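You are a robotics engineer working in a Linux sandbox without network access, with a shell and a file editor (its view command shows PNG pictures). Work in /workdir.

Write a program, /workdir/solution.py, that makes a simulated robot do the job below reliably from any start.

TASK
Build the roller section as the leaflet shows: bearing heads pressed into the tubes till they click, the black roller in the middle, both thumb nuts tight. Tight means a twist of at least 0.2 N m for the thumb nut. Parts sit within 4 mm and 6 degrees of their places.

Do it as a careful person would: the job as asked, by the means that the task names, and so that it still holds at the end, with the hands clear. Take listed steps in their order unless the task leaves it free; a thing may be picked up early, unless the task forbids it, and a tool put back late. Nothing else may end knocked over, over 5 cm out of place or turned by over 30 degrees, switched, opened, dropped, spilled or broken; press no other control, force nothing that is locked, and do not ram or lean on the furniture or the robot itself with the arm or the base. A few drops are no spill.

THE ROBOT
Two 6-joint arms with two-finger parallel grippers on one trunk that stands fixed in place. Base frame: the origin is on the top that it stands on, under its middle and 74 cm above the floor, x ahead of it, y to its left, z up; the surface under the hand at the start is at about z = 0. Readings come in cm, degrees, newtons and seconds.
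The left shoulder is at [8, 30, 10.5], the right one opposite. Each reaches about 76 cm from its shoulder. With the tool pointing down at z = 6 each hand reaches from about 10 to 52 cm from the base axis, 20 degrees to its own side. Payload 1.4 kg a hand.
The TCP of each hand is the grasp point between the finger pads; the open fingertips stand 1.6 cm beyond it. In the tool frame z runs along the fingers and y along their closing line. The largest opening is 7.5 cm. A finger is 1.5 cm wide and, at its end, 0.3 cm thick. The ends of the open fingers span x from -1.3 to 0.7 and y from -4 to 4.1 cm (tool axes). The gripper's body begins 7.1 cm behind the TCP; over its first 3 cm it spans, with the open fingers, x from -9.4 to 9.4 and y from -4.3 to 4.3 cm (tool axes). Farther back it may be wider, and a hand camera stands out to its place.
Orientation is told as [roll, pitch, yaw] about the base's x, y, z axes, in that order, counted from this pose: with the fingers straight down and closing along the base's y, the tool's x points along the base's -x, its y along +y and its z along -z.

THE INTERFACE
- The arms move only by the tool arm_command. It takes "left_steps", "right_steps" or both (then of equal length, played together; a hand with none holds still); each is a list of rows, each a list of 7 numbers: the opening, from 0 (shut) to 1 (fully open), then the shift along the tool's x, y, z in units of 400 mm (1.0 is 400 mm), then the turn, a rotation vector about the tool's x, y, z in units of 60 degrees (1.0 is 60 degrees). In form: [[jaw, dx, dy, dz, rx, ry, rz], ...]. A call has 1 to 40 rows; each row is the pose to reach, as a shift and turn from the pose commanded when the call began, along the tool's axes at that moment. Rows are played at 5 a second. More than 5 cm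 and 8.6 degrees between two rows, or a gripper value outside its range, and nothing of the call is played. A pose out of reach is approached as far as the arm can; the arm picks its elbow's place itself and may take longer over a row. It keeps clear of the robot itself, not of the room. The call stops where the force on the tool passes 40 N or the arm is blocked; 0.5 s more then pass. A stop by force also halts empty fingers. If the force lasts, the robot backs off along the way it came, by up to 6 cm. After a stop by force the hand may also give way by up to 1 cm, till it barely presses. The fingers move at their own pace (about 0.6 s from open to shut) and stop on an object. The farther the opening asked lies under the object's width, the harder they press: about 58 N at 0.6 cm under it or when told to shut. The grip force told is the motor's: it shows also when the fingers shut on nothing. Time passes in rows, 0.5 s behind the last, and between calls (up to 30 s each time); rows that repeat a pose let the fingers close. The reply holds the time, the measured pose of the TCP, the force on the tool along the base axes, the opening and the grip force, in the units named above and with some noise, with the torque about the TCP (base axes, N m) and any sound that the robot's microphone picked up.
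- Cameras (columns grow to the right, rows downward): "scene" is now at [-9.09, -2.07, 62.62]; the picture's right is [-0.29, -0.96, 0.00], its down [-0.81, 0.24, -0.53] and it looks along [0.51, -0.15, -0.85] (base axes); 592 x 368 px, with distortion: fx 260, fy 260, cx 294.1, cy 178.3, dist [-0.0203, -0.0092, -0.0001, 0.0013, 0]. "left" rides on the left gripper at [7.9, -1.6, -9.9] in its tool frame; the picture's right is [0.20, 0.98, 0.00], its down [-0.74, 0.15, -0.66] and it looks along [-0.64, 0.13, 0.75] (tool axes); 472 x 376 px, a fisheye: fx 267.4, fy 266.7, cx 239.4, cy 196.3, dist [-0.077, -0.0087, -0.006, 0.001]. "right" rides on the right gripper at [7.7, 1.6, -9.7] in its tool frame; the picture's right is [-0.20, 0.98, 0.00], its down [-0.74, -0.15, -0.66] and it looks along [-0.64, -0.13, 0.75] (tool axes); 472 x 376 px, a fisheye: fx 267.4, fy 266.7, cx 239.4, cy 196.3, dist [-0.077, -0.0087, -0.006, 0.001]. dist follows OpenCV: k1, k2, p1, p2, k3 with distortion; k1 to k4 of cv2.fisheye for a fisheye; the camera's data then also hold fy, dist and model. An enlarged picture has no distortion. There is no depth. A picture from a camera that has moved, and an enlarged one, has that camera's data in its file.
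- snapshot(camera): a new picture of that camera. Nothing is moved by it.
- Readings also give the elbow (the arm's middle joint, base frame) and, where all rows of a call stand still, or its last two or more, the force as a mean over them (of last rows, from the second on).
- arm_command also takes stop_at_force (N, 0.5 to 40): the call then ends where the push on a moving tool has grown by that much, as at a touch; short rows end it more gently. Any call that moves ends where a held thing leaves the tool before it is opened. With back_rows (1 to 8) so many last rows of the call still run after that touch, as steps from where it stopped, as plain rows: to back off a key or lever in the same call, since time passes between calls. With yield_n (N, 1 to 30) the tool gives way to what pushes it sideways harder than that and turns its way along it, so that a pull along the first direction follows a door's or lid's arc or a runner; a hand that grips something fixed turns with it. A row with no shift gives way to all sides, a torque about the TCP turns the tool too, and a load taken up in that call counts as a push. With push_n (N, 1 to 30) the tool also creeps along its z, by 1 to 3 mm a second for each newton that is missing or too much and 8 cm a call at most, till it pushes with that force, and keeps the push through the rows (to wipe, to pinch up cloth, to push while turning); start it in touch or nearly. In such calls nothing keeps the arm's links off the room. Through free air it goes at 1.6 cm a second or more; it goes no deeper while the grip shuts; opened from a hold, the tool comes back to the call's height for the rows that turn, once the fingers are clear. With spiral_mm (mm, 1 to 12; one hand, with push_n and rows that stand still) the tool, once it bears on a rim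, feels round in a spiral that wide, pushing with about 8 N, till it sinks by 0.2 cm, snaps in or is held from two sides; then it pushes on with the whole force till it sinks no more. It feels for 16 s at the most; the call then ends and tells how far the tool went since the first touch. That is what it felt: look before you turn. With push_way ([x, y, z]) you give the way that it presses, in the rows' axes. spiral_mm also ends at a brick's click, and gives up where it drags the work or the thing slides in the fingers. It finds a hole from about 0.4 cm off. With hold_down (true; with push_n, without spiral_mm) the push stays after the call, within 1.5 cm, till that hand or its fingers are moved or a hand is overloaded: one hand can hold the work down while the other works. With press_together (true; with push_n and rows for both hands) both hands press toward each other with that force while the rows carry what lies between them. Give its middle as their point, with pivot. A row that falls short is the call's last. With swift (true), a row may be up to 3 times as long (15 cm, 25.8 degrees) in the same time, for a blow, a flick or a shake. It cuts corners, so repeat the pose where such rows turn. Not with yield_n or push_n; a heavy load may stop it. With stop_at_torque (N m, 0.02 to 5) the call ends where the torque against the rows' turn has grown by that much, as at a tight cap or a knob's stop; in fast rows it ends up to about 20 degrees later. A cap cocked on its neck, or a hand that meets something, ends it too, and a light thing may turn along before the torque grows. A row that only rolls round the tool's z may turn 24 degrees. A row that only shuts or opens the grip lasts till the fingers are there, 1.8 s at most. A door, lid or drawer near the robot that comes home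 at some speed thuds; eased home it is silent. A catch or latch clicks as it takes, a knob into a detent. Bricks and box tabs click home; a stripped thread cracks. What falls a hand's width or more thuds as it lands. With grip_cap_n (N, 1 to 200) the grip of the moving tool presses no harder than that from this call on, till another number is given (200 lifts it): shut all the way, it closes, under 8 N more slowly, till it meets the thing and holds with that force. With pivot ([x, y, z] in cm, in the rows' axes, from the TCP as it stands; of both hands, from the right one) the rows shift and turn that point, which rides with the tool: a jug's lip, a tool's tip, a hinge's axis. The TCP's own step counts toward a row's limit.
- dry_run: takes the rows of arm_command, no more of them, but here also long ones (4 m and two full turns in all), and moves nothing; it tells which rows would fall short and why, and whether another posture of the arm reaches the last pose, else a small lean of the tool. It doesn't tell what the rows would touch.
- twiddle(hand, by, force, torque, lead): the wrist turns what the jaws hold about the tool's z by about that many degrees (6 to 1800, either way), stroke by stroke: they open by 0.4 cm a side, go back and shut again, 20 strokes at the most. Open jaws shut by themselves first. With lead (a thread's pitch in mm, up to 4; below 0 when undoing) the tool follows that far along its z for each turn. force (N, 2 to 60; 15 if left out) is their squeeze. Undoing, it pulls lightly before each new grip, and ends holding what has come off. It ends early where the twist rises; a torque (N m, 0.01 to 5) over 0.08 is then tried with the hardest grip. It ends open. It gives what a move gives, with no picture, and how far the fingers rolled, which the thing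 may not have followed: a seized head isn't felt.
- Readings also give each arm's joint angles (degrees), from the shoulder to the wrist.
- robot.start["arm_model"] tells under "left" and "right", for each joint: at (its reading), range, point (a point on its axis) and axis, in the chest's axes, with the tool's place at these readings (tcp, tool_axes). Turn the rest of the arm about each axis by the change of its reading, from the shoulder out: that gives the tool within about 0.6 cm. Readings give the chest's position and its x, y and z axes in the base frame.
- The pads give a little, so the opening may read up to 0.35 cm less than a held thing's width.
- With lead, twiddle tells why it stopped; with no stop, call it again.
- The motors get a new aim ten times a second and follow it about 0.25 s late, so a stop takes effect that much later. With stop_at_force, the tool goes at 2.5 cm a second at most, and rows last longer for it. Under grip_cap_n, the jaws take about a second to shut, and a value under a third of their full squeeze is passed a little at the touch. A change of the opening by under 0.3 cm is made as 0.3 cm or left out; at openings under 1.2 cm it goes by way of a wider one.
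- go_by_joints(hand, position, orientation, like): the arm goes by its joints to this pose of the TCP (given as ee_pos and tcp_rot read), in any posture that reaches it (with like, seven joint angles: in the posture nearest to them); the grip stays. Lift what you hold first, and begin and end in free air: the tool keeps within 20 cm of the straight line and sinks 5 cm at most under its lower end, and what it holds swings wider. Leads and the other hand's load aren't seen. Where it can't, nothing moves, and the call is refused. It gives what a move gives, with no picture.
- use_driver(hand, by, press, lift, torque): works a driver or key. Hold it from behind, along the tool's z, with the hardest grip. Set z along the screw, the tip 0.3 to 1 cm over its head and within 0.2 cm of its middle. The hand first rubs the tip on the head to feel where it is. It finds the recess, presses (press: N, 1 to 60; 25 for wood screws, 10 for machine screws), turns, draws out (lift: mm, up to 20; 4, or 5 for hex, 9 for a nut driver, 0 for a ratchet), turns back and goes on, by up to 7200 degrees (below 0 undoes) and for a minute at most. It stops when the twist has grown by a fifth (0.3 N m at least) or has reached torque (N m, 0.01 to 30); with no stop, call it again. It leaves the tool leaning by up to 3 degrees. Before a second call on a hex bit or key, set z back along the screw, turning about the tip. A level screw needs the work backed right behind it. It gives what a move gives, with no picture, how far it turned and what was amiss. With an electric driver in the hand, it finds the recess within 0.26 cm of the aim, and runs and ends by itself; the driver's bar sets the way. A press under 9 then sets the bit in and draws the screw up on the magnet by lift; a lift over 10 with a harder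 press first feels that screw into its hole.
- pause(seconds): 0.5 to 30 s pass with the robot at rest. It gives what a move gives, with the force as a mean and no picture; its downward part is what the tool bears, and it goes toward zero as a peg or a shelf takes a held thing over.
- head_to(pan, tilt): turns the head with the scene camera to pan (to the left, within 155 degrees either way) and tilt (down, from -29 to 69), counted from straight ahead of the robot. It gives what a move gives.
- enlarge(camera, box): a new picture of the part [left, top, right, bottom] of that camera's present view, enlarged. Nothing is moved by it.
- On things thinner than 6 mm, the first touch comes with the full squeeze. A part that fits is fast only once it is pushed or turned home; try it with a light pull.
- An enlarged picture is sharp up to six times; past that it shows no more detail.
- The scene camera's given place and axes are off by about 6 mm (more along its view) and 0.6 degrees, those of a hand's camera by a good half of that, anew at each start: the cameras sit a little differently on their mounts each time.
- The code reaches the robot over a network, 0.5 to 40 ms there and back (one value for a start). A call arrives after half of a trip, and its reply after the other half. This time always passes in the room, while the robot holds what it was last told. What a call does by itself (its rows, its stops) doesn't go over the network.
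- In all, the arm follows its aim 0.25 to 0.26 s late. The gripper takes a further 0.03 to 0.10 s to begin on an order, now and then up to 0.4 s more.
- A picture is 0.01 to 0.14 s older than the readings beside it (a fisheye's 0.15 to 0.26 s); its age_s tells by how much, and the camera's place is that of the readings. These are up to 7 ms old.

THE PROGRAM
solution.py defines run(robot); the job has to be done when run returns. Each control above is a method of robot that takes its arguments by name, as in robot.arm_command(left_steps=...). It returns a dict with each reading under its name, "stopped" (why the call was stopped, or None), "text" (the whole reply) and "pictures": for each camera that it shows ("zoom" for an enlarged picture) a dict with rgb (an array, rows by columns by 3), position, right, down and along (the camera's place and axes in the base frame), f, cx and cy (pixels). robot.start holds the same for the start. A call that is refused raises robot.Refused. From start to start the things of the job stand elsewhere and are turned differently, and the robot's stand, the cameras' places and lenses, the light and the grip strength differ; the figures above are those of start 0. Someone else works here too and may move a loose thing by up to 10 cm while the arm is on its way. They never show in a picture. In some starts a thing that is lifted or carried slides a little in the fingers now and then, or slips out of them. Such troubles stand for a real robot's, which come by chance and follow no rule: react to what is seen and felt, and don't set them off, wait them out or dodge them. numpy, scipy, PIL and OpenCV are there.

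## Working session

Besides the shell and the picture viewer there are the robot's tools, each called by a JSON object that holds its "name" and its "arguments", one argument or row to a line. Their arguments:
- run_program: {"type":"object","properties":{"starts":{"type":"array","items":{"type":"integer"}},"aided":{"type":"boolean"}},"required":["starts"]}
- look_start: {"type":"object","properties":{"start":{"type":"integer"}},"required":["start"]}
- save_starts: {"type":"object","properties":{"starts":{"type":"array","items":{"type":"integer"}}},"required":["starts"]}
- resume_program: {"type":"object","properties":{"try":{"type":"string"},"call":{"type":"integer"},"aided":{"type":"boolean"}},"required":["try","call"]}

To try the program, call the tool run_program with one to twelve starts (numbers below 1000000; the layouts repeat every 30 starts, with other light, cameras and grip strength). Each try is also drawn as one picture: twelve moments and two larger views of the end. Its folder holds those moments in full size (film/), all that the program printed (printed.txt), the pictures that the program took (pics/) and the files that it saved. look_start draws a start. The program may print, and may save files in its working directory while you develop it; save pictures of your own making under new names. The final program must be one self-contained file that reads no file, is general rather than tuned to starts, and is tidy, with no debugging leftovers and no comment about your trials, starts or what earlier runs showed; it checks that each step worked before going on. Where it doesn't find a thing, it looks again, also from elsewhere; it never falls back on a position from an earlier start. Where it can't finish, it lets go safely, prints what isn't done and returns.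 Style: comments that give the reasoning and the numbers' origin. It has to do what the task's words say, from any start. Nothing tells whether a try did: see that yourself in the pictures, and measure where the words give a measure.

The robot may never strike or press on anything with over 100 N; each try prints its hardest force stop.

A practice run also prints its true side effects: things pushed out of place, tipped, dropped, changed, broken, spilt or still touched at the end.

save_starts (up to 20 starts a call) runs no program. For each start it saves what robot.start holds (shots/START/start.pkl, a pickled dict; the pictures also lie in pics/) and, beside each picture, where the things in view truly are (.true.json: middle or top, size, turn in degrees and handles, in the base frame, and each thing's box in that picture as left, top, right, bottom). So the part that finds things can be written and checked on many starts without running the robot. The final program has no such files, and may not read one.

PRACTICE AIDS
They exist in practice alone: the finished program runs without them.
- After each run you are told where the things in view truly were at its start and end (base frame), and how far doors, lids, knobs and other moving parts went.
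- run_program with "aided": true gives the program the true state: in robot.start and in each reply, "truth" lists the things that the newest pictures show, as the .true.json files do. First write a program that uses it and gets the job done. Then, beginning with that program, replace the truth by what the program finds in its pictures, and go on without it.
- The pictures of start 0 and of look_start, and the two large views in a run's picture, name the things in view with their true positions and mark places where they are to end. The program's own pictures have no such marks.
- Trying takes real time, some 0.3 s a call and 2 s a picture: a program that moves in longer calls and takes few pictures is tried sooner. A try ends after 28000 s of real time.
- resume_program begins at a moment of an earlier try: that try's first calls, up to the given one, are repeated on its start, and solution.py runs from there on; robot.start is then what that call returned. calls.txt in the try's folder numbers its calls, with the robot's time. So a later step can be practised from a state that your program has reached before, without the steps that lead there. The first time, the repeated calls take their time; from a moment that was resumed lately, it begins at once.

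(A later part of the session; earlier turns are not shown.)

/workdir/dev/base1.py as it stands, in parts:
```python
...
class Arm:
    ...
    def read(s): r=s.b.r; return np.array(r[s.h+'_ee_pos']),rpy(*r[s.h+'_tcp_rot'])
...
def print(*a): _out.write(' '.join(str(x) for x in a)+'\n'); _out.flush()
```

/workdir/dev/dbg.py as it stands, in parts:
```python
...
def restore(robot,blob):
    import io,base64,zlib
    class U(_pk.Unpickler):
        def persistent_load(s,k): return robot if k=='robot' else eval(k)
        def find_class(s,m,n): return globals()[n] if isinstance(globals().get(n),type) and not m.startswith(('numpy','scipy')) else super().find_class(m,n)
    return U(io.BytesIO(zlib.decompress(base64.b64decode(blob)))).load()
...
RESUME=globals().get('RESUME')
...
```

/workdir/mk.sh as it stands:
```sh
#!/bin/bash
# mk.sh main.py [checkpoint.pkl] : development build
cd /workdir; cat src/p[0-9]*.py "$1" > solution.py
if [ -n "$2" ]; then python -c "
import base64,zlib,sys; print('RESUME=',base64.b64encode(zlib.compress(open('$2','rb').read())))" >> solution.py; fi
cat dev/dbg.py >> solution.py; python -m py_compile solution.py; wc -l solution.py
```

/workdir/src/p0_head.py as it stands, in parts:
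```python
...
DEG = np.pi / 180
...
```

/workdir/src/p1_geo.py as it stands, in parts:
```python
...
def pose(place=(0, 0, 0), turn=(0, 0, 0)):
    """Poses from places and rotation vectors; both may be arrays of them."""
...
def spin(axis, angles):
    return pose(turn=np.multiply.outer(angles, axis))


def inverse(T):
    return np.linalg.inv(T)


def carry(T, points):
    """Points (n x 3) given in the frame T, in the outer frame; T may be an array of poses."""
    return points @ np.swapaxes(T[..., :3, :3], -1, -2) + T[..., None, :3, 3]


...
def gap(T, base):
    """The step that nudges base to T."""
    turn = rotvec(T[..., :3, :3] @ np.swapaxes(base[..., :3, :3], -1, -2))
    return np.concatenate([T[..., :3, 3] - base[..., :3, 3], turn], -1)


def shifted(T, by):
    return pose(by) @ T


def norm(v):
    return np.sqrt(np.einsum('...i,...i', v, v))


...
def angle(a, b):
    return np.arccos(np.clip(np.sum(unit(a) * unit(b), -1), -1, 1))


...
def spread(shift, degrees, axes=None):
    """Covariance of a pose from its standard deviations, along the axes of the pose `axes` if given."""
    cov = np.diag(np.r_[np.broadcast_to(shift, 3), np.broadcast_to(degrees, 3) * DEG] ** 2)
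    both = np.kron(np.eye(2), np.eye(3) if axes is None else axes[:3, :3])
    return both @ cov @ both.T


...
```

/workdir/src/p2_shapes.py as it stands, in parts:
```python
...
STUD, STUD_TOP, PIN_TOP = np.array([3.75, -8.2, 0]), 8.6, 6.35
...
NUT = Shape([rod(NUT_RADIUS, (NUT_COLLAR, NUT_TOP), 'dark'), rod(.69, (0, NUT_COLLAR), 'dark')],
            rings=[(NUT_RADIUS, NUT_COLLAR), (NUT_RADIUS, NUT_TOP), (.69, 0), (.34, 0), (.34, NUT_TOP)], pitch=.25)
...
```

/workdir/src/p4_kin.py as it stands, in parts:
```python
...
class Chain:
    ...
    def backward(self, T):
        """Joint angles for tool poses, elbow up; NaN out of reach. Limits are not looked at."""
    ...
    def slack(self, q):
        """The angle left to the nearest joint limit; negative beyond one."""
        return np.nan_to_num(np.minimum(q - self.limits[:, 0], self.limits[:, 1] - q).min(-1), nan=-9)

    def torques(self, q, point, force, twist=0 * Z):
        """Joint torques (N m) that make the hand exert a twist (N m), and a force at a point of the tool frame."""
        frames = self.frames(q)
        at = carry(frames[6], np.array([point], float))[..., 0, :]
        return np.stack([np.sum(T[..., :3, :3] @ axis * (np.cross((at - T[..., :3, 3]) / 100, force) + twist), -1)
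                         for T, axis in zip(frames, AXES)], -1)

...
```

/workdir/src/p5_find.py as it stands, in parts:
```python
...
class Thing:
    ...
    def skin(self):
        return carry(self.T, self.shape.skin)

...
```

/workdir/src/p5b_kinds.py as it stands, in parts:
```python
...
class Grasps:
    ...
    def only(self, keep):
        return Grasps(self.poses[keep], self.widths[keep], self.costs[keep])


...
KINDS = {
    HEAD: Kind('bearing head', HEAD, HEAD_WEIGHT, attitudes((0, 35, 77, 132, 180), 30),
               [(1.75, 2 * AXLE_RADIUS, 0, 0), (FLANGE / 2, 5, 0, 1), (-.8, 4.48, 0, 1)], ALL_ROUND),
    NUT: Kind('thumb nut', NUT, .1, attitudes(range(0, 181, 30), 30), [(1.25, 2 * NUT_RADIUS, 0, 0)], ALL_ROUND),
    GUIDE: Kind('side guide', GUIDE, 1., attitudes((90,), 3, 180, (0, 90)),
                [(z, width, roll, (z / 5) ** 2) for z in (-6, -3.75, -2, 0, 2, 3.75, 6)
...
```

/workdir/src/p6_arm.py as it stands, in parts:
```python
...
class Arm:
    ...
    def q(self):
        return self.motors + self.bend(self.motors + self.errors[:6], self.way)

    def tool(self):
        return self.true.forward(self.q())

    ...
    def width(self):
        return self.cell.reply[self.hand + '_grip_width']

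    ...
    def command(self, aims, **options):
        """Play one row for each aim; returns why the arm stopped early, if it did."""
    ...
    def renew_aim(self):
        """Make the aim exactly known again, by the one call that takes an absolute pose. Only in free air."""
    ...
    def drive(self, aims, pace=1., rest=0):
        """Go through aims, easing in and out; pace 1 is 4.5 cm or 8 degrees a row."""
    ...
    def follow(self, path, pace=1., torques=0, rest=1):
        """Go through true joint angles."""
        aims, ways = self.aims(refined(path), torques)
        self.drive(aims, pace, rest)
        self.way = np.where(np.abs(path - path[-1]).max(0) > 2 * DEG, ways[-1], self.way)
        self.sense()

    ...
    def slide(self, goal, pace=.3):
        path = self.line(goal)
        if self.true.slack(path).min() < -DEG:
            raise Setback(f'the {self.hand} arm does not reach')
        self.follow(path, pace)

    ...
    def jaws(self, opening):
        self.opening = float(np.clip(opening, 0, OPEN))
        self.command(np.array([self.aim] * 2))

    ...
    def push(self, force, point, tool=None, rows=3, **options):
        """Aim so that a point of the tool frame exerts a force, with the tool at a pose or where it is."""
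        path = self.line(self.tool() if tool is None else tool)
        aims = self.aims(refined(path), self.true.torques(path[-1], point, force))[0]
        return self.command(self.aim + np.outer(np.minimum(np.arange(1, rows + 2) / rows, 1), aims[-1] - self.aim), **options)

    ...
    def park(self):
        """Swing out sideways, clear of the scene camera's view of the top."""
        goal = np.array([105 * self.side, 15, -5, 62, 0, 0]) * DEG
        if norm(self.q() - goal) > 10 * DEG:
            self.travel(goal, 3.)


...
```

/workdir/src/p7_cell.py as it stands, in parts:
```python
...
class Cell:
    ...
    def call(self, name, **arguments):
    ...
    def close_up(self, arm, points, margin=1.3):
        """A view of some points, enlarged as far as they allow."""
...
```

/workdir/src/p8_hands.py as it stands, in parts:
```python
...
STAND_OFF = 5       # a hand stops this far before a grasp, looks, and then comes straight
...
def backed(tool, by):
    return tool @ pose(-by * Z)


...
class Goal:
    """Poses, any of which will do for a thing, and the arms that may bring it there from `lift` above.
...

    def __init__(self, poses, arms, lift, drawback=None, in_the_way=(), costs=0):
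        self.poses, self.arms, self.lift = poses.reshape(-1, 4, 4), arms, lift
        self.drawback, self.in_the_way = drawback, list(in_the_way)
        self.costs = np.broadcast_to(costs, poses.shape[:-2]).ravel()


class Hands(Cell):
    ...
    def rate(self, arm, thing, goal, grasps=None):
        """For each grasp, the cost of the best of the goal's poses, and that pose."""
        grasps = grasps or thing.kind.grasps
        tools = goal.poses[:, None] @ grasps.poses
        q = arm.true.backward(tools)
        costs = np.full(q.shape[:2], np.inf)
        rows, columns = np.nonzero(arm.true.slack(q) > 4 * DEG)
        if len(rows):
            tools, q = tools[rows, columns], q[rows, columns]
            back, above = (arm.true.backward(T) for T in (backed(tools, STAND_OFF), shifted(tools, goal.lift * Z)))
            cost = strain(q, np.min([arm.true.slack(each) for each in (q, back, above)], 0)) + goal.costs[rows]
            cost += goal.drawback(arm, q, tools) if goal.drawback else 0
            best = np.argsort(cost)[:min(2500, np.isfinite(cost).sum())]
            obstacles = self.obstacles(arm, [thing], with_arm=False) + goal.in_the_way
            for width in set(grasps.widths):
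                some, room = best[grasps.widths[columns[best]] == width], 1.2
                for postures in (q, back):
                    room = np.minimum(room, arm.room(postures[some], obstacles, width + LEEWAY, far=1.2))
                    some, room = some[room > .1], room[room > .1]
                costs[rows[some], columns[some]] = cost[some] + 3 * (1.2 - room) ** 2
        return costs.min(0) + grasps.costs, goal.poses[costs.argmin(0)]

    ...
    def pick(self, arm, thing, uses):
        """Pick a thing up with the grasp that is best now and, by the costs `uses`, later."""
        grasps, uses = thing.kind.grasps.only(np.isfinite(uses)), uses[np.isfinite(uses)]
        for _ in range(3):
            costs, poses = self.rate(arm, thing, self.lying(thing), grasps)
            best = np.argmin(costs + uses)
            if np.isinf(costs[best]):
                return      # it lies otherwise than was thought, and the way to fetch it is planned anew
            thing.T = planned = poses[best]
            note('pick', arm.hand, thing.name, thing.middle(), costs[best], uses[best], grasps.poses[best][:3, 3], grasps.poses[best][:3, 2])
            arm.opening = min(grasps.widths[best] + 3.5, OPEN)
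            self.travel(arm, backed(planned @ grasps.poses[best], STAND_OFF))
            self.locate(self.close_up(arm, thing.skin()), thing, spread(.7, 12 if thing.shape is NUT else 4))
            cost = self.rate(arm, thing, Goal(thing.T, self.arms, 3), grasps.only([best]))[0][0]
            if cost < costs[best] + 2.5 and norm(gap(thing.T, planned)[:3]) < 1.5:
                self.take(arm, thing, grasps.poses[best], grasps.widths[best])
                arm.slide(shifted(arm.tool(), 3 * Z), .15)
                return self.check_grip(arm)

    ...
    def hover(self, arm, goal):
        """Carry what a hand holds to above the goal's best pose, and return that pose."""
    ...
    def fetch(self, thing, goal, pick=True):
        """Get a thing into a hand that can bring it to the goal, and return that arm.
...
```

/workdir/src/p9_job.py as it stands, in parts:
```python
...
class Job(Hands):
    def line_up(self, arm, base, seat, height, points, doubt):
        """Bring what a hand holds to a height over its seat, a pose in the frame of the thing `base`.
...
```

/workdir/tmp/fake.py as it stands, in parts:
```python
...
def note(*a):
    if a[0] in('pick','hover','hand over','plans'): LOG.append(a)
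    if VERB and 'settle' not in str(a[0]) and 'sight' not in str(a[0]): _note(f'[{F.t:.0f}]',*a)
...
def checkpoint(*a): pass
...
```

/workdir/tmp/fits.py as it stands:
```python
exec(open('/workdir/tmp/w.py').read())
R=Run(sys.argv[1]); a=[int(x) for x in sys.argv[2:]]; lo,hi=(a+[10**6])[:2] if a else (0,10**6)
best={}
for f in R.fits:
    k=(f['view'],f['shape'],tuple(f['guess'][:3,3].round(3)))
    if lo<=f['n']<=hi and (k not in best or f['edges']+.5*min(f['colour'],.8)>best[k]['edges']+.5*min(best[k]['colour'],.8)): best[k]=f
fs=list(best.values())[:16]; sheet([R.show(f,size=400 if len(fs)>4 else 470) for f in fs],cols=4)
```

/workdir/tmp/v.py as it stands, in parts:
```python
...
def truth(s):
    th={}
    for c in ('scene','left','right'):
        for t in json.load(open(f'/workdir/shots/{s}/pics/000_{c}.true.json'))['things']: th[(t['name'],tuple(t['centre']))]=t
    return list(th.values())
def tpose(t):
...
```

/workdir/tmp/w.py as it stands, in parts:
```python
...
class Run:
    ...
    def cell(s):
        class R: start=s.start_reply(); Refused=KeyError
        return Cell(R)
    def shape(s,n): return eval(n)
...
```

```bash
cd /workdir; grep -v "  >" runs/020_start0/out.txt | cut -c1-170 | head -90; OMP_NUM_THREADS=1 python tmp/fits.py 020_start0
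```

```text
[1|140] pick right side guide [ 37.99 -50.95   2.1 ] 1.82 3.01 [-0.69  0.   -2.12] [0.98 0.   0.17]
[4|146]   sight side guide 0.96 0.95 172 [ 0.2   0.07 -0.03] 0.38 err[ 0.28 -0.18 -0.03] t10
[6|150]    settle 0.10 [-0.06 -0.05  0.07]
[7|151]   took side guide 1.76 1.80 [ 0.07  0.05 -0.11]
[10|155]   sight side guide 0.86 0.84 97 [ 0.01  0.01 -0.05] 0.72 err[ 0.33 -0.2  -0.01] t11
[10|155] hover right side guide 2.35 [ 39.2  -15.16   6.1 ]
[13|160]   sight side guide 0.89 0.92 97 [ 0.   -0.05 -0.01] 0.17 err[ 0.34 -0.11 -0.02] t0
[13|160]   sight frame 0.75 1.00 180 [-0.01 -0.1   0.25] 0.40 err[ 0.35 -0.18  0.24] t0
[13|160]    settle 0.27 [ 0.12 -0.13 -0.02]
[14|161]    settle 0.16 [-0.11 -0.    0.18]
[15|162]    settle 0.06 [-0.04 -0.06  0.01]
[16|165]   on stud [-0.04  0.03  1.82] [[-0.04  0.04  1.83]
 [-0.04  0.02  1.82]]
[16|165]    settle 0.06 [ 0.04 -0.03 -0.07]
[19|170]   sight side guide 0.84 1.00 96 [-0.   -0.01 -0.01] 0.15 err[ 0.35 -0.13 -0.17] t4
[19|170]   sight frame 0.81 1.00 135 [ 0.16  0.21 -0.32] 0.35 err[ 0.5   0.05 -0.08] t0
[19|170]   guide [-0.13 -0.16  0.09 -0.13 -0.21  0.11]
[22|175] CHECKPOINT guide
[22|175] pick right side guide [ 29.49 -41.05   2.42] 3.80 1.98 [-0.66  0.   -0.24] [0.94 0.   0.34]
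[25|179]   sight side guide 0.95 0.79 168 [ 0.29 -0.01  0.02] 0.25 err[ 0.38 -0.17  0.04] t0
[27|183]    settle 0.14 [ 0.13 -0.02  0.05]
[28|184]   took side guide 1.72 1.80 [-0.1   0.04 -0.06]
[31|188]   sight side guide 0.94 0.76 93 [-0.06  0.06 -0.05] 0.08 err[ 0.4  -0.2   0.06] t1
[31|188] hover right side guide 1.53 [40.03  1.35  6.02]
[34|194]   sight side guide 0.94 1.00 88 [-0.02 -0.02 -0.02] 0.16 err[ 0.33 -0.    0.02] t1
[34|194]   sight frame 0.69 0.90 137 [ 0.17 -0.28 -0.26] 0.45 err[ 0.65 -0.21 -0.34] t0
[35|196]    settle 0.21 [ 0.17 -0.06  0.16]
[36|197]    settle 0.23 [ 0.18 -0.04  0.24]
[37|198]    settle 0.18 [ 0.13 -0.1   0.11]
[38|199]    settle 0.18 [ 0.14 -0.07  0.12]
[39|200]    settle 0.20 [ 0.16 -0.04  0.17]
[40|201]    settle 0.17 [ 0.14 -0.04  0.04]
[41|202]    settle 0.15 [ 0.13 -0.06 -0.01]
[43|203]   sight side guide 0.92 1.00 88 [-0.  0. -0.] 0.06 err[ 0.45 -0.05  0.06] t1
[43|203]   sight frame 0.76 0.90 112 [ 0.02 -0.1   0.15] 0.63 err[ 0.64 -0.35 -0.2 ] t0
[43|203]    settle 0.25 [ 0.09 -0.21  0.21]
[44|205]    settle 0.22 [ 0.06 -0.2   0.13]
[45|206]    settle 0.20 [ 0.08 -0.17  0.15]
[46|206]    settle 0.20 [ 0.1  -0.16  0.11]
[47|207]    settle 0.18 [ 0.07 -0.17  0.06]
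[48|208]    settle 0.18 [ 0.09 -0.13  0.17]
[49|209]    settle 0.17 [ 0.06 -0.16  0.1 ]
[50|213]   on stud [-0.09  0.16  1.88] [[-0.09  0.13  1.88]
 [-0.09  0.18  1.88]]
[50|213]    settle 0.19 [ 0.09 -0.15 -0.13]
[51|214]    settle 0.17 [ 0.1  -0.13 -0.01]
[52|215]    settle 0.17 [ 0.1  -0.13 -0.04]
[53|216]    settle 0.19 [ 0.07 -0.16 -0.12]
[54|217]    settle 0.14 [ 0.1  -0.1   0.12]
[55|218]    settle 0.13 [ 0.08 -0.12  0.06]
[56|218]    settle 0.15 [ 0.09 -0.13  0.07]
[59|224]   sight side guide 0.92 1.00 86 [-0.03  0.01  0.01] 0.17 err[ 0.31 -0.09 -0.07] t1
[59|224]   sight frame 0.79 0.83 92 [-0.34  0.13  0.04] 0.27 err[ 0.29 -0.2  -0.16] t0
[59|224]   guide [0.14 0.12 0.23 0.15 0.15 0.16]
[62|229] CHECKPOINT guide
[63|236] pick left thumb nut [28.27 33.2   2.84] 0.98 9.70 [-0.45  0.    1.79] [ 0.64  0.   -0.77]
[66|241]   sight thumb nut 0.85 0.97 89 [ 0.93  0.9  -1.71] 1.53 err[ 0.3   0.09 -0.05] t57
[66|241] pick left thumb nut [29.2  34.09  1.15] 2.91 11.08 [-0.54  0.    1.7 ] [ 0.77  0.   -0.64]
[69|244]   sight thumb nut 0.82 0.86 77 [ 0.1  -0.01  0.08] 0.20 err[0.4  0.08 0.03] t57
[71|248]    settle 0.14 [0.02 0.12 0.08]
[72|249]   took thumb nut 2.54 2.62 [ 0.03 -0.12 -0.1 ]
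[75|252]   sight thumb nut 0.97 0.29 62 [-0.    0.    0.08] 0.46 err[ 0.44 -0.01  0.14] t57
[75|252] Traceback (most recent call last):
  File "solution.py", line 1896, in run
    try: _run(_Proxy(robot))
         ~~~~^^^^^^^^^^^^^^^
  File "solution.py", line 1825, in run
    a,n,T=c.start_nut(1); checkpoint(c,'nut')
          ~~~~~~~~~~~^^^
  File "solution.py", line 1797, in start_nut
    arm = self.fetch(nut, goal)
  File "solution.py", line 1603, in fetch
    raise Setback(f'the {thing.name} cannot be turned')
_sol.Setback: the thumb nut cannot be turned

[75|252] real 125.49 cpu 12.06
```

View /workdir/tmp/m.png

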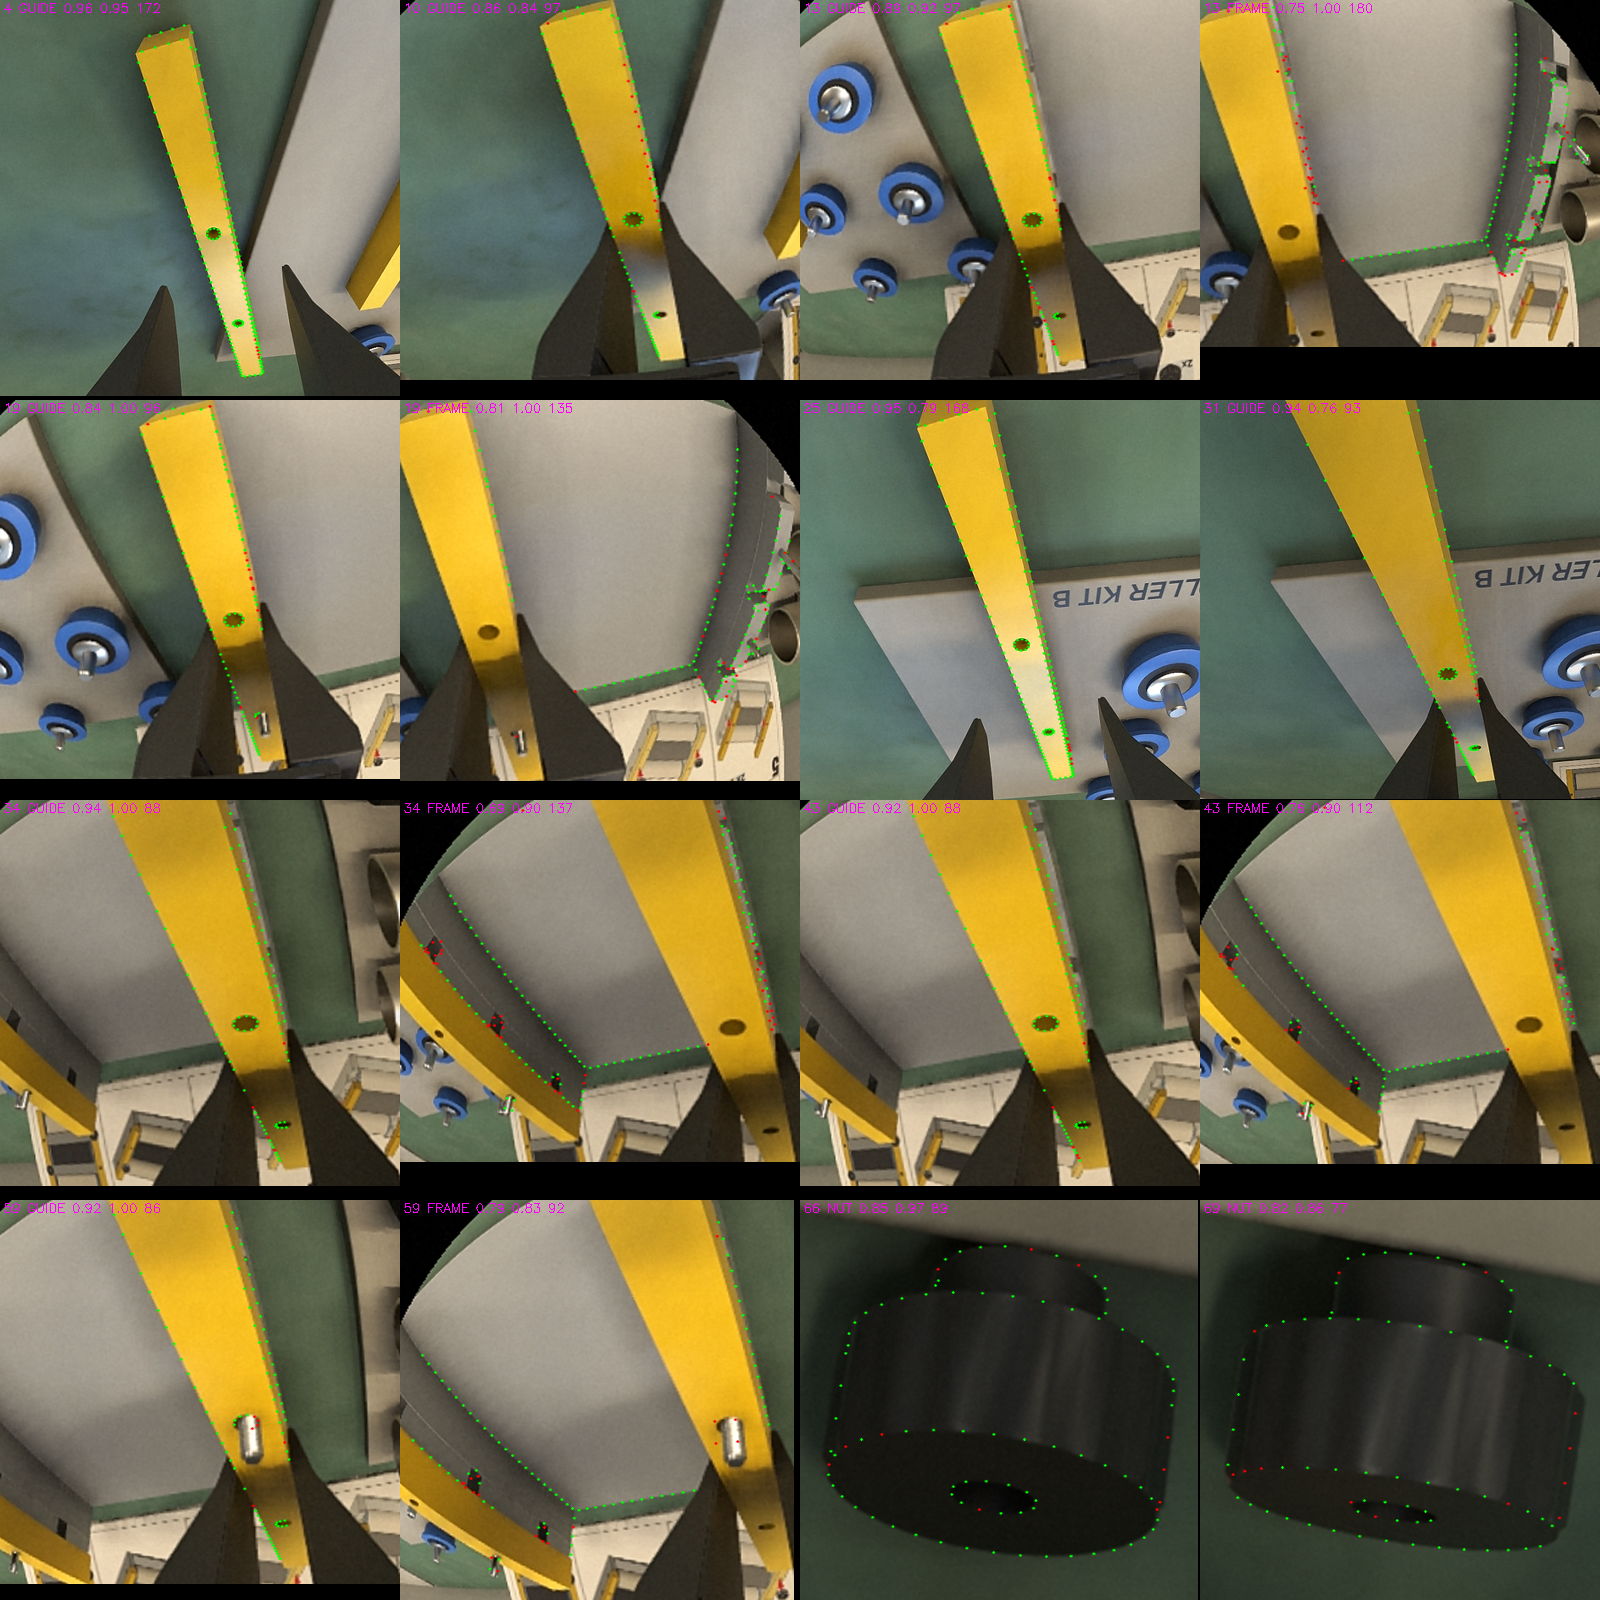

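```bash
cd /workdir; cat > dev/x8.py <<'E'
def run(robot):
    c=restore(robot,RESUME); c.__class__=Job; c.call('pause',seconds=.5)
    c.right.park()
    c.things=[t for t in c.things if not(t.shape is NUT and t.T[1,3]>30)]
    c.frame.T=shifted(c.frame.T,np.array([39.55,-7.0,0])-c.frame.T[:3,3])
    nut=[t for t in c.things if t.shape is NUT][0]
    seat = pose(-STUD + STUD_TOP * Z)
    goal = Goal(c.frame.T @ seat @ KINDS[NUT].turns, [c.left], 1., lambda arm, q, tools: 60 * angle(tools[:, :3, 2], -Z)+3*np.abs(q[:,5]+90*DEG))
    a=c.fetch(nut,goal); c.hover(a,goal); note('q',a.q()/DEG,a.tool()[:3,2],a.grip[:3,3])
    T=c.line_up(a,c.frame,seat,.3,np.zeros((1,3)),spread(.15,.3)); checkpoint(c,'lined')
    def st(l):
        c.close_up(a,np.vstack([nut.skin(),nut.skin()-1.5*Z]),.5); r=c.reply
        note(l,a.q()/DEG,a.tool()[:3,3],a.width(),r['left_contact_force'],r['left_moment'],[(t['centre'],t['tilt'],t.get('yaw')) for t in _S['truth'] if 'nut' in t['name'] and t['centre'][2]>6],c.heard)
    st('lined')
    a.slide(shifted(T,-.6*Z)@inverse(a.grip),.05); st('down')
    a.push(-3*Z,0*Z); st('push'); checkpoint(c,'pushed')
    for k in range(4):
        aim=a.aim.copy(); aim[5]+=45*DEG; a.drive(aim[None],1.); st('turn')
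    checkpoint(c,'turned')
E
./mk.sh dev/x8.py runs/020_start0/ck62.pkl; head -3 runs/020_start0/calls.txt; tail -2 runs/020_start0/calls.txt | cut -c1-100; grep -A12 '"thumb nut"' shots/0/pics/000_scene.true.json | head -30 | tr -d '\n '
```

```text
1912 solution.py
1 1.2 s head_to
2 1.2 s snapshot
3 1.9 s go_by_joints
138 252.3 s pause
139 252.3 s enlarge
{"time_s":0.0,"things":[{"name":"rollerframe","centre":[39.2,-6.9,4.4],"size":[18.0,22.5,8.7],"yaw":-92.0,"tilt":0,"foot_top_z":[0.0,8.7],"box":[228,113,304,193]},{"name":"steelrollertube","centre":[45.9,14.6,3.7],"size":[5.0,5.0,13.0],"yaw":2.0,"tilt":90,"foot_top_z":[1.0,6.4],"box":[162,134,212,161]},{"name":"rubberrollertube","centre":[29.9,14.0,3.7],"size":[5.0,5.0,13.0],"yaw":2.0,"tilt":90,"foot_top_z":[1.0,6.4],"box":[165,176,222,209]},{"name":"steelrollertube","centre":[37.9,14.3,3.7],"size":[5.0,5.0,13.0],"yaw":2.0,"tilt":90,"foot_top_z":[1.0,6.4],"box":[163,154,216,184]},{"name":"sideguide","centre":[29.4,-40.9,2.4],"size":[1.8,22.5,2.4],"yaw":98.0,"tilt":0,"foot_top_z":[1.2,3.6],"box":[360,121,380,152]},{"name":"sideguide","centre":[37.9,-50.7,2.1],"size":[1.8,22.5,2.4],"yaw":113.0,"tilt":10,"foot_top_z":[0.0,4.2],"box":[371,106,431,150]},{"name":"bearinghead","centre":[48.0,-22.8,3.1],"size":[5.0,5.0,3.8],"yaw":-136.0,"tilt":0,"foot_top_z":[1.2,5.1],"box":[299,112,314,126]},{"name":"bearinghead","centre":[48.1,-34.1,3.1],"size":[5.0,5.0,3.8],"yaw":-168.0,"tilt":0,"foot_top_z":[1.2,5.1],"box":[331,104,347,118]},{"name":"bearinghead","centre":[39.2,-24.6,3.1],"size":[5.0,5.0,3.8],"yaw":-107.0,"tilt":0,"foot_top_z":[1.2,5.1],"box":[313,130,330,146]},{"name":"bearinghead","centre":[38.0,-33.5,3.1],"size":[5.0,5.0,3.8],"yaw":90.0,"tilt":0,"foot_top_z":[1.2,5.1],"box":[341,127,359,142]},{"name":"bearinghead","centre":[30.0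,-25.7,3.1],"size":[5.0,5.0,3.8],"yaw":90.0,"tilt":0,"foot_top_z":[1.2,5.1],"box":[327,152,344,168]},{"name":"bearinghead","centre":[30.0,-33.5,3.1],"size":[5.0,5.0,3.8],"yaw":90.0,"tilt":0,"foot_top_z":[1.2,5.1],"box":[352,146,369,162]},{"name":"thumbnut","centre":[28.9,34.0,1.2],"size":[2.7,2.7,1.8],"yaw":-170.0,"tilt":57,"foot_top_z":[-0.7,3.1],"box":[115,215,125,226]},{"name":"thumbnut","centre":[30.1,24.5,2.1],"size":[2.7,2.7,1.8],"yaw":92.0,"tilt":0,"foot_top_z":[1.2,3.0],"box":[149,199,162,210]},{"name":"bearingboard","centre":[37.5,-35.5,0.6],"size":[27.0,26.0,1.2],"yaw":-90.0,"tilt":0,"foot_top_z":[0.0,1.2],"box":[305,102,415,183]},{"name":"tubeboard","centre":[37.3,19.8,1.8],"size":[27.0,26.0,3.6],"yaw":-88.0,"tilt":0,"foot_top_z":[0.0,3.6],"box":[125,136,231,239]}]}
```

{"name": "resume_program", "arguments": {
  "try": "020_start0",
  "call": 126,
  "aided": true
}}

```text
start 0: the program ran to its end; ended at 327 s after 57 calls; force stops 0; side effects: bed nut1 is still touched; picture: runs/021_start0/film.png
truly, at the start (base frame, cm): roller frame middle [39.2, -6.9, 4.4], turned -92.0 degrees; steel roller tube middle [45.9, 14.6, 3.7], turned 2.0 degrees; rubber roller tube middle [29.9, 14.0, 3.7], turned 2.0 degrees; steel roller tube middle [37.9, 14.3, 3.7], turned 2.0 degrees; side guide middle [29.4, -40.9, 2.4], turned 98.0 degrees; side guide middle [37.9, -50.7, 2.1], turned 113.0 degrees; bearing head middle [48.0, -22.8, 3.1], turned -136.0 degrees; bearing head middle [48.1, -34.1, 3.1], turned -168.0 degrees; bearing head middle [39.2, -24.6, 3.1], turned -107.0 degrees; bearing head middle [38.0, -33.5, 3.1], turned 90.0 degrees; bearing head middle [30.0, -25.7, 3.1], turned 90.0 degrees; bearing head middle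 [30.0, -33.5, 3.1], turned 90.0 degrees; thumb nut middle [28.9, 34.0, 1.2], turned -170.0 degrees; thumb nut middle [30.1, 24.5, 2.1], turned 92.0 degrees; bearing board middle [37.5, -35.5, 0.6], turned -90.0 degrees; tube board middle [37.3, 19.8, 1.8], turned -88.0 degrees
truly, at the end (base frame, cm): roller frame middle [39.2, -6.9, 4.4], turned -92.0 degrees; steel roller tube middle [45.9, 14.6, 3.7], turned 2.0 degrees; side guide middle [39.6, 1.3, 6.2], turned 89.0 degrees; side guide middle [38.9, -15.0, 6.2], turned 88.0 degrees; bearing head middle [48.0, -22.8, 3.1], turned -136.0 degrees; bearing head middle [48.1, -34.1, 3.1], turned -168.0 degrees; bearing head middle [39.2, -24.6, 3.1], turned -107.0 degrees; bearing head middle [38.0, -33.5, 3.1], turned 90.0 degrees; bearing head middle [30.0, -25.7, 3.1], turned 90.0 degrees; bearing head middle [30.0, -33.5, 3.1], turned 90.0 degrees; thumb nut middle [11.6, 1.3, 3.7], turned 1.0 degrees; tube board middle [37.3, 19.8, 1.8], turned -88.0 degrees
Traceback (most recent call last):
  File "solution.py", line 1909, in run
    try: _run(_Proxy(robot))
         ~~~~^^^^^^^^^^^^^^^
  File "solution.py", line 1829, in run
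    a=c.fetch(nut,goal); c.hover(a,goal); note('q',a.q()/DEG,a.tool()[:3,2],a.grip[:3,3])
  File "solution.py", line 1617, in fetch
    raise Setback(f'the {thing.name} could not be fetched')
_sol.Setback: the thumb nut could not be fetched
```

```bash
cd /workdir; grep -v "  >" runs/021_start0/out.txt | cut -c1-170 | grep -v settle| head -30
```

```text
[2|236] pick left thumb nut [30.48 24.51  2.14] 3.60 24.59 [0.24 0.   1.91] [-0.34  0.   -0.94]
[5|242]   sight thumb nut 0.88 0.55 62 [-0.09  0.06 -0.2 ] 1.49 err[ 0.31  0.05 -0.16] t0
[5|242] pick left thumb nut [30.41 24.55  1.94] 3.69 20.00 [-0.    0.    1.95] [ 0.  0. -1.]
[8|248]   sight thumb nut 0.89 1.00 74 [ 0.29 -0.03  0.1 ] 1.43 err[ 0.58  0.02 -0.06] t0
[11|254]   took thumb nut 2.54 2.62 [-0.01  0.02 -0.12]
[14|257]   sight thumb nut 0.83 0.94 55 [-0.04  0.07  0.05] 0.87 err[ 0.49  0.09 -0.01] t1
[14|257] hover left thumb nut 31.66 [12.  1.  0.]
[17|263]   sight thumb nut 0.95 1.00 55 [ 0.   -0.01 -0.01] 0.23 err[ 0.42 -0.16 -0.07] t0
[23|272] pick left thumb nut [12.01  0.93  0.81] 4.39 24.59 [0.24 0.   1.91] [-0.34  0.   -0.94]
[26|278]   sight thumb nut 0.92 0.39 63 [-0.02  0.21 -0.13] 1.66 err[ 0.37  0.05 -0.22] t0
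[26|278] pick left thumb nut [11.97  1.15  0.68] 4.14 20.00 [-0.    0.    1.95] [ 0.  0. -1.]
[29|284]   sight thumb nut 0.88 1.00 74 [-0.   -0.14  0.22] 2.74 err[ 0.39 -0.12  0.  ] t0
[33|290]   took thumb nut 2.50 2.62 [ 0.01 -0.01 -0.04]
[36|294]   sight thumb nut 0.93 0.85 54 [ 0.08  0.01 -0.11] 1.08 err[ 0.38 -0.11 -0.04] t1
[36|294] hover left thumb nut 30.37 [12.  1.  0.]
[39|298]   sight thumb nut 0.96 1.00 54 [ 0.   -0.   -0.01] 0.26 err[ 0.33 -0.22 -0.15] t1
[45|307] pick left thumb nut [12.06  1.06  0.78] 4.59 24.59 [0.24 0.   1.91] [-0.34  0.   -0.94]
[48|312]   sight thumb nut 0.96 0.32 63 [-0.15  0.35 -0.06] 2.10 err[ 0.24  0.1  -0.18] t0
[48|312] pick left thumb nut [11.94  1.4   0.72] 3.98 20.00 [-0.    0.    1.95] [ 0.  0. -1.]
[51|318]   sight thumb nut 0.92 1.00 74 [ 0.18 -0.28  0.03] 2.74 err[ 0.38 -0.16 -0.14] t0
[54|323]   took thumb nut 2.54 2.62 [-0.09 -0.05 -0.12]
[57|327]   sight thumb nut 0.98 0.89 55 [-0.01  0.08  0.05] 1.27 err[ 0.39 -0.09 -0.09] t1
[57|327] Traceback (most recent call last):
  File "solution.py", line 1909, in run
    try: _run(_Proxy(robot))
         ~~~~^^^^^^^^^^^^^^^
  File "solution.py", line 1829, in run
    a=c.fetch(nut,goal); c.hover(a,goal); note('q',a.q()/DEG,a.tool()[:3,2],a.grip[:3,3])
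  File "solution.py", line 1617, in fetch
    raise Setback(f'the {thing.name} could not be fetched')
```

```bash
cd /workdir; cat > tmp/g3.py <<'E'
exec(open('/workdir/tmp/w.py').read())
R=Run('019_start0'); c=R.cell(); a=c.left; foot=a.read.foot[:3,3]; print(foot,a.read.links,a.read.limits/DEG)
for z in (2,9.3,10.8,12.5,15):
    o=[]
    for r in range(12,54,3):
        t=np.arange(0,60); T=pose(foot+(r,0,z))@spin(Y,(180-t)*DEG); q=a.read.backward(T); ok=a.read.slack(q)>3*DEG
        o.append(f'{r}:{t[ok][0]}({q[ok][0][2]/DEG:.0f},{q[ok][0][3]/DEG:.0f})' if ok.any() else f'{r}:-')
    print(z,' '.join(o))
for s in range(20):
    t=[t for t in truth(s) if t['name']=='roller frame'][0]; sh,T=tpose(t)
    print(s,[[round(norm((p-f)[:2]),0) for f in((8.5,30,0),(8.5,-30,0))] for p in carry(T,np.array([STUD,-STUD]))],end='; ')
E
OMP_NUM_THREADS=1 python tmp/g3.py | sed 's/np.float64//g'
```

```text
[ 5.99 30.01  0.  ] [[ 2.   -0.   10.5 ]
 [-0.   -0.   26.4 ]
 [24.5   0.    6.  ]
 [ 7.4   0.    0.  ]
 [16.63  0.   -4.39]] [[-173.  148.]
 [ -88.  118.]
 [ -88.   85.]
 [ -88.   88.]
 [ -88.   88.]
 [-118.  118.]]
2 12:0(55,55) 15:0(50,52) 18:0(44,51) 21:0(38,51) 24:0(31,51) 27:0(24,53) 30:0(16,55) 33:0(7,57) 36:0(-3,61) 39:0(-14,65) 42:0(-28,71) 45:0(-46,79) 48:4(-62,83) 51:11(-63,76)
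9.3 12:0(41,73) 15:0(36,71) 18:0(31,69) 21:0(25,68) 24:0(19,68) 27:0(12,69) 30:0(3,70) 33:0(-6,73) 36:0(-16,76) 39:0(-29,81) 42:2(-41,84) 45:7(-49,83) 48:12(-57,82) 51:18(-62,78)
10.8 12:0(37,77) 15:0(33,74) 18:0(28,73) 21:0(22,72) 24:0(16,72) 27:0(8,72) 30:0(0,74) 33:0(-9,76) 36:0(-20,80) 39:0(-33,85) 42:4(-42,84) 45:9(-48,83) 48:13(-62,85) 51:19(-69,82)
12.5 12:0(33,81) 15:0(29,78) 18:0(24,76) 21:0(18,76) 24:0(12,75) 27:0(5,76) 30:0(-3,78) 33:0(-13,80) 36:0(-24,84) 39:3(-33,84) 42:7(-40,83) 45:11(-50,83) 48:16(-57,82) 51:21(-70,82)
15 12:3(28,85) 15:0(23,84) 18:0(18,82) 21:0(13,81) 24:0(6,81) 27:0(-1,82) 30:0(-10,83) 33:1(-18,85) 36:4(-25,84) 39:7(-34,84) 42:11(-41,83) 45:14(-53,85) 48:19(-60,83) 51:25(-62,77)
0 [[(57.0), (37.0)], [(39.0), (42.0)]]; 1 [[(57.0), (27.0)], [(40.0), (34.0)]]; 2 [[(58.0), (36.0)], [(41.0), (39.0)]]; 3 [[(52.0), (35.0)], [(34.0), (40.0)]]; 4 [[(56.0), (38.0)], [(38.0), (39.0)]]; 5 [[(56.0), (38.0)], [(38.0), (40.0)]]; 6 [[(51.0), (29.0)], [(33.0), (34.0)]]; 7 [[(38.0), (35.0)], [(55.0), (37.0)]]; 8 [[(58.0), (28.0)], [(40.0), (32.0)]]; 9 [[(48.0), (36.0)], [(31.0), (43.0)]]; 10 [[(52.0), (36.0)], [(34.0), (40.0)]]; 11 [[(53.0), (34.0)], [(35.0), (39.0)]]; 12 [[(51.0), (42.0)], [(34.0), (48.0)]]; 13 [[(50.0), (46.0)], [(45.0), (28.0)]]; 14 [[(46.0), (17.0)], [(48.0), (33.0)]]; 15 [[(39.0), (28.0)], [(56.0), (27.0)]]; 16 [[(46.0), (37.0)], [(30.0), (47.0)]]; 17 [[(44.0), (44.0)], [(29.0), (53.0)]]; 18 [[(25.0), (42.0)], [(42.0), (32.0)]]; 19 [[(61.0), (32.0)], [(43.0), (36.0)]]; 
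```

```bash
cd /workdir; python - <<'E'
import re
p='src/p8_hands.py'; s=open(p).read()
s=s.replace("def __init__(self, poses, arms, lift, drawback=None, in_the_way=(), costs=0):\n        self.poses, self.arms, self.lift = poses.reshape(-1, 4, 4), arms, lift",
"def __init__(self, poses, arms, lift, drawback=None, in_the_way=(), costs=0, retreat=STAND_OFF):\n        self.poses, self.arms, self.lift, self.retreat = poses.reshape(-1, 4, 4), arms, lift, retreat")
s=s.replace("(backed(tools, STAND_OFF), shifted(tools, goal.lift * Z))","(backed(tools, goal.retreat), shifted(tools, goal.lift * Z))")
s=s.replace("""            cost = self.rate(arm, thing, Goal(thing.T, self.arms, 3), grasps.only([best]))[0][0]
            if cost < costs[best] + 2.5 and norm(gap(thing.T, planned)[:3]) < 1.5:
""","""            cost = self.rate(arm, thing, Goal(thing.T, self.arms, 3), grasps.only([best]))[0][0]
            moved = norm(thing.skin() - carry(planned, thing.shape.skin)).max()
            if moved < .5 or moved < 2 and cost < costs[best] + 2.5:
""")
open(p,'w').write(s)
s=open('dev/x8.py').read()
s=s.replace("60 * angle(tools[:, :3, 2], -Z)+3*np.abs(q[:,5]+90*DEG))","30 * angle(tools[:, :3, 2], -Z)+2*np.abs(q[:,5]+90*DEG),retreat=0)")
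s=s.replace("-STUD + STUD_TOP","STUD + STUD_TOP").replace("[c.left]","[c.right]").replace("'left_","'right_").replace("    c.right.park()\n","")
open('dev/x8.py','w').write(s)
E
./mk.sh dev/x8.py runs/020_start0/ck62.pkl
```

```text
1912 solution.py
```

{"name": "resume_program", "arguments": {
  "try": "020_start0",
  "call": 126,
  "aided": true
}}

```text
start 0: the program ran to its end; ended at 321 s after 58 calls; force stops 0; side effects: bed nut1 is still touched; picture: runs/022_start0/film.png
truly, at the start (base frame, cm): roller frame middle [39.2, -6.9, 4.4], turned -92.0 degrees; steel roller tube middle [45.9, 14.6, 3.7], turned 2.0 degrees; rubber roller tube middle [29.9, 14.0, 3.7], turned 2.0 degrees; steel roller tube middle [37.9, 14.3, 3.7], turned 2.0 degrees; side guide middle [29.4, -40.9, 2.4], turned 98.0 degrees; side guide middle [37.9, -50.7, 2.1], turned 113.0 degrees; bearing head middle [48.0, -22.8, 3.1], turned -136.0 degrees; bearing head middle [48.1, -34.1, 3.1], turned -168.0 degrees; bearing head middle [39.2, -24.6, 3.1], turned -107.0 degrees; bearing head middle [38.0, -33.5, 3.1], turned 90.0 degrees; bearing head middle [30.0, -25.7, 3.1], turned 90.0 degrees; bearing head middle [30.0, -33.5, 3.1], turned 90.0 degrees; thumb nut middle [28.9, 34.0, 1.2], turned -170.0 degrees; thumb nut middle [30.1, 24.5, 2.1], turned 92.0 degrees; bearing board middle [37.5, -35.5, 0.6], turned -90.0 degrees; tube board middle [37.3, 19.8, 1.8], turned -88.0 degrees
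truly, at the end (base frame, cm): roller frame middle [37.3, -5.4, 4.4], turned -103.0 degrees; steel roller tube middle [45.9, 14.6, 3.7], turned 2.0 degrees; rubber roller tube middle [29.9, 14.0, 3.7], turned 2.0 degrees; steel roller tube middle [37.9, 14.3, 3.7], turned 2.0 degrees; side guide middle [39.3, 2.5, 6.2], turned 77.0 degrees; side guide middle [35.4, -13.4, 6.2], turned 77.0 degrees; bearing head middle [48.0, -22.8, 3.1], turned -136.0 degrees; bearing head middle [48.1, -34.1, 3.1], turned -168.0 degrees; bearing head middle [39.2, -24.6, 3.1], turned -107.0 degrees; bearing head middle [38.0, -33.5, 3.1], turned 90.0 degrees; bearing head middle [30.0, -25.7, 3.1], turned 90.0 degrees; bearing head middle [30.0, -33.5, 3.1], turned 90.0 degrees; thumb nut middle [28.9, 34.0, 1.2], turned -170.0 degrees; thumb nut middle [39.1, -14.2, 8.9], turned -121.0 degrees; bearing board middle [37.5, -35.5, 0.6], turned -90.0 degrees; leaflet middle [63.5, -8.0, 13.3], turned -90.0 degrees
```

```bash
cd /workdir; grep -v "  >" runs/022_start0/out.txt | cut -c1-210 | grep -v settle| head -50
```

```text
[1|230] pick left thumb nut [30.48 24.51  2.14] 2.56 6.95 [-0.    0.    1.95] [ 0.  0. -1.]
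[4|237]   sight thumb nut 0.86 1.00 74 [ 0.17  0.13 -0.2 ] 1.29 err[ 0.54  0.13 -0.16] t0
[7|242]   took thumb nut 2.57 2.62 [ 0.02 -0.05 -0.08]
[10|246]   sight thumb nut 0.93 0.97 55 [0.02 0.05 0.13] 1.19 err[ 0.45  0.13 -0.05] t2
[10|246] hover left thumb nut 7.87 [16.  1.  0.]
[14|259]   sight thumb nut 0.96 1.00 56 [0.   0.   0.01] 0.14 err[ 0.37 -0.11 -0.07] t0
[20|268] pick right thumb nut [16.03  0.93  0.81] 3.15 1.61 [-0.    0.    1.95] [ 0.  0. -1.]
[24|282]   sight thumb nut 0.86 0.83 74 [-0.13  0.28 -0.07] 0.67 err[ 0.29  0.11 -0.16] t0
[27|287]   took thumb nut 2.57 2.62 [-0.04  0.03 -0.07]
[30|291]   sight thumb nut 0.90 1.00 62 [-0.04  0.02  0.06] 0.29 err[0.39 0.05 0.03] t1
[30|291] hover right thumb nut 0.98 [ 42.93 -15.3    8.66]
[31|295] q [ 29.56  24.15 -12.14  78.94   0.72 -88.55] [ 0.01 -0.   -1.  ] [0.01 0.05 1.82]
[33|296]   sight thumb nut 0.77 0.91 61 [ 0.04  0.05 -0.12] 0.79 err[ 0.35  0.   -0.16] t1
[33|296]   sight frame 0.81 0.79 145 [ 0.11  0.07 -0.08] 0.31 err[ 0.43 -0.04 -0.09] t0
[36|299]   sight thumb nut 0.86 0.88 59 [ 0.02 -0.03  0.03] 0.26 err[ 0.32 -0.04 -0.22] t2
[36|299]   sight frame 0.77 0.86 141 [-0.04  0.05 -0.05] 0.17 err[ 0.4   0.   -0.14] t0
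[38|302] CHECKPOINT lined
[40|302] lined [ 28.86  24.66 -11.35  78.28   1.81 -89.21] [ 42.99 -15.27  10.74] 2.57 [-0.3, -0.2, -0.3] [-0.01, -0.03, -0.02] [([42.6, -15.3, 9.9], 2, 61.0)] 
[43|306] down [ 28.86  24.76  -9.16  76.06   2.   -89.05] [ 42.98 -15.23   9.7 ] 2.57 [-1.2, 0.5, 3.5] [0.03, -0.19, 0.01] [([42.6, -15.2, 8.9], 0, 61.0)] 
[46|309] push [ 28.79  24.78  -9.13  75.98   2.19 -89.02] [ 42.99 -15.21   9.66] 2.57 [-3.0, -0.8, 2.8] [0.04, -0.27, -0.01] [([42.6, -15.2, 8.9], 0, 61.0)] 
[46|309] CHECKPOINT pushed
[49|312] turn [ 27.8   25.44 -10.18  70.38   1.64 -46.28] [ 42.61 -14.95   9.58] 2.61 [5.8, -1.5, 2.3] [0.1, 0.76, 0.03] [([42.6, -15.2, 8.9], 0, 18.0)] 
[52|315] turn [ 26.1   25.57 -10.43  70.59  -2.91  -1.76] [ 41.08 -15.02   9.59] 2.61 [6.7, -7.2, 2.3] [0.6, 0.34, 0.08] [([41.1, -15.5, 8.9], 0, -29.0)] 
[55|318] turn [ 25.36  25.55 -10.26  75.49  -5.13  42.97] [ 39.34 -13.62   9.55] 2.61 [4.2, -11.6, 4.2] [0.65, -0.06, 0.06] [([39.1, -14.2, 8.9], 0, -73.0)] 
[58|321] turn [ 24.73  25.44 -10.06  82.34  -8.36  89.17] [ 39.47 -13.51   9.46] 2.65 [1.1, -14.2, 6.2] [0.15, -0.22, 0.06] [([39.1, -14.2, 8.9], 0, -121.0)] 
[58|321] CHECKPOINT turned
[58|321] real 142.04 cpu 8.74
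```

```bash
cd /workdir; cat > dev/x9.py <<'E'
def run(robot):
    c=restore(robot,RESUME); c.__class__=Job; c.call('pause',seconds=.5)
    a=c.right; nut=a.held; axis=pose(nut.T[:3,3]); tool0=a.tool()
    def st(l):
        c.close_up(a,np.vstack([nut.skin(),nut.skin()-1.*Z]),.5); r=c.reply
        note(l,a.q()/DEG,a.tool()[:3,3],a.width(),r['right_finger_force'],r['right_contact_force'],r['right_moment'],[(t['centre'],t['tilt'],t.get('yaw')) for t in _S['truth'] if 'nut' in t['name'] and t['centre'][2]>6 or 'frame' in t['name']],c.heard)
    def path(a0,a1,dz): return a.true.backward(shifted(axis@spin(-Z,np.linspace(a0,a1,60)*DEG)@inverse(axis)@tool0,dz*Z))
    a.command(np.array([a.aim]*2),grip_cap_n=12); a.renew_aim()
    dz=0
    for k in range(12):
        p=path(0 if k==0 else -10,170,dz); 
        a.follow(p,1.,a.true.torques(p,0*Z,-2*Z)); st('turn')
        z=[t['centre'][2] for t in _S['truth'] if 'nut' in t['name'] and t['centre'][2]>6]
        dz=z[0]-8.9 if z else dz
        a.held=None; a.jaws(3.8); a.follow(path(170,-10,dz),1.); 
        if k<2: st('back')
        a.jaws(0)
        if k<2: st('shut')
        if abs(c.reply['right_moment'][2])>.3: break
    checkpoint(c,'turned')
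E
./mk.sh dev/x9.py runs/022_start0/ck46.pkl
```

```text
1914 solution.py
```

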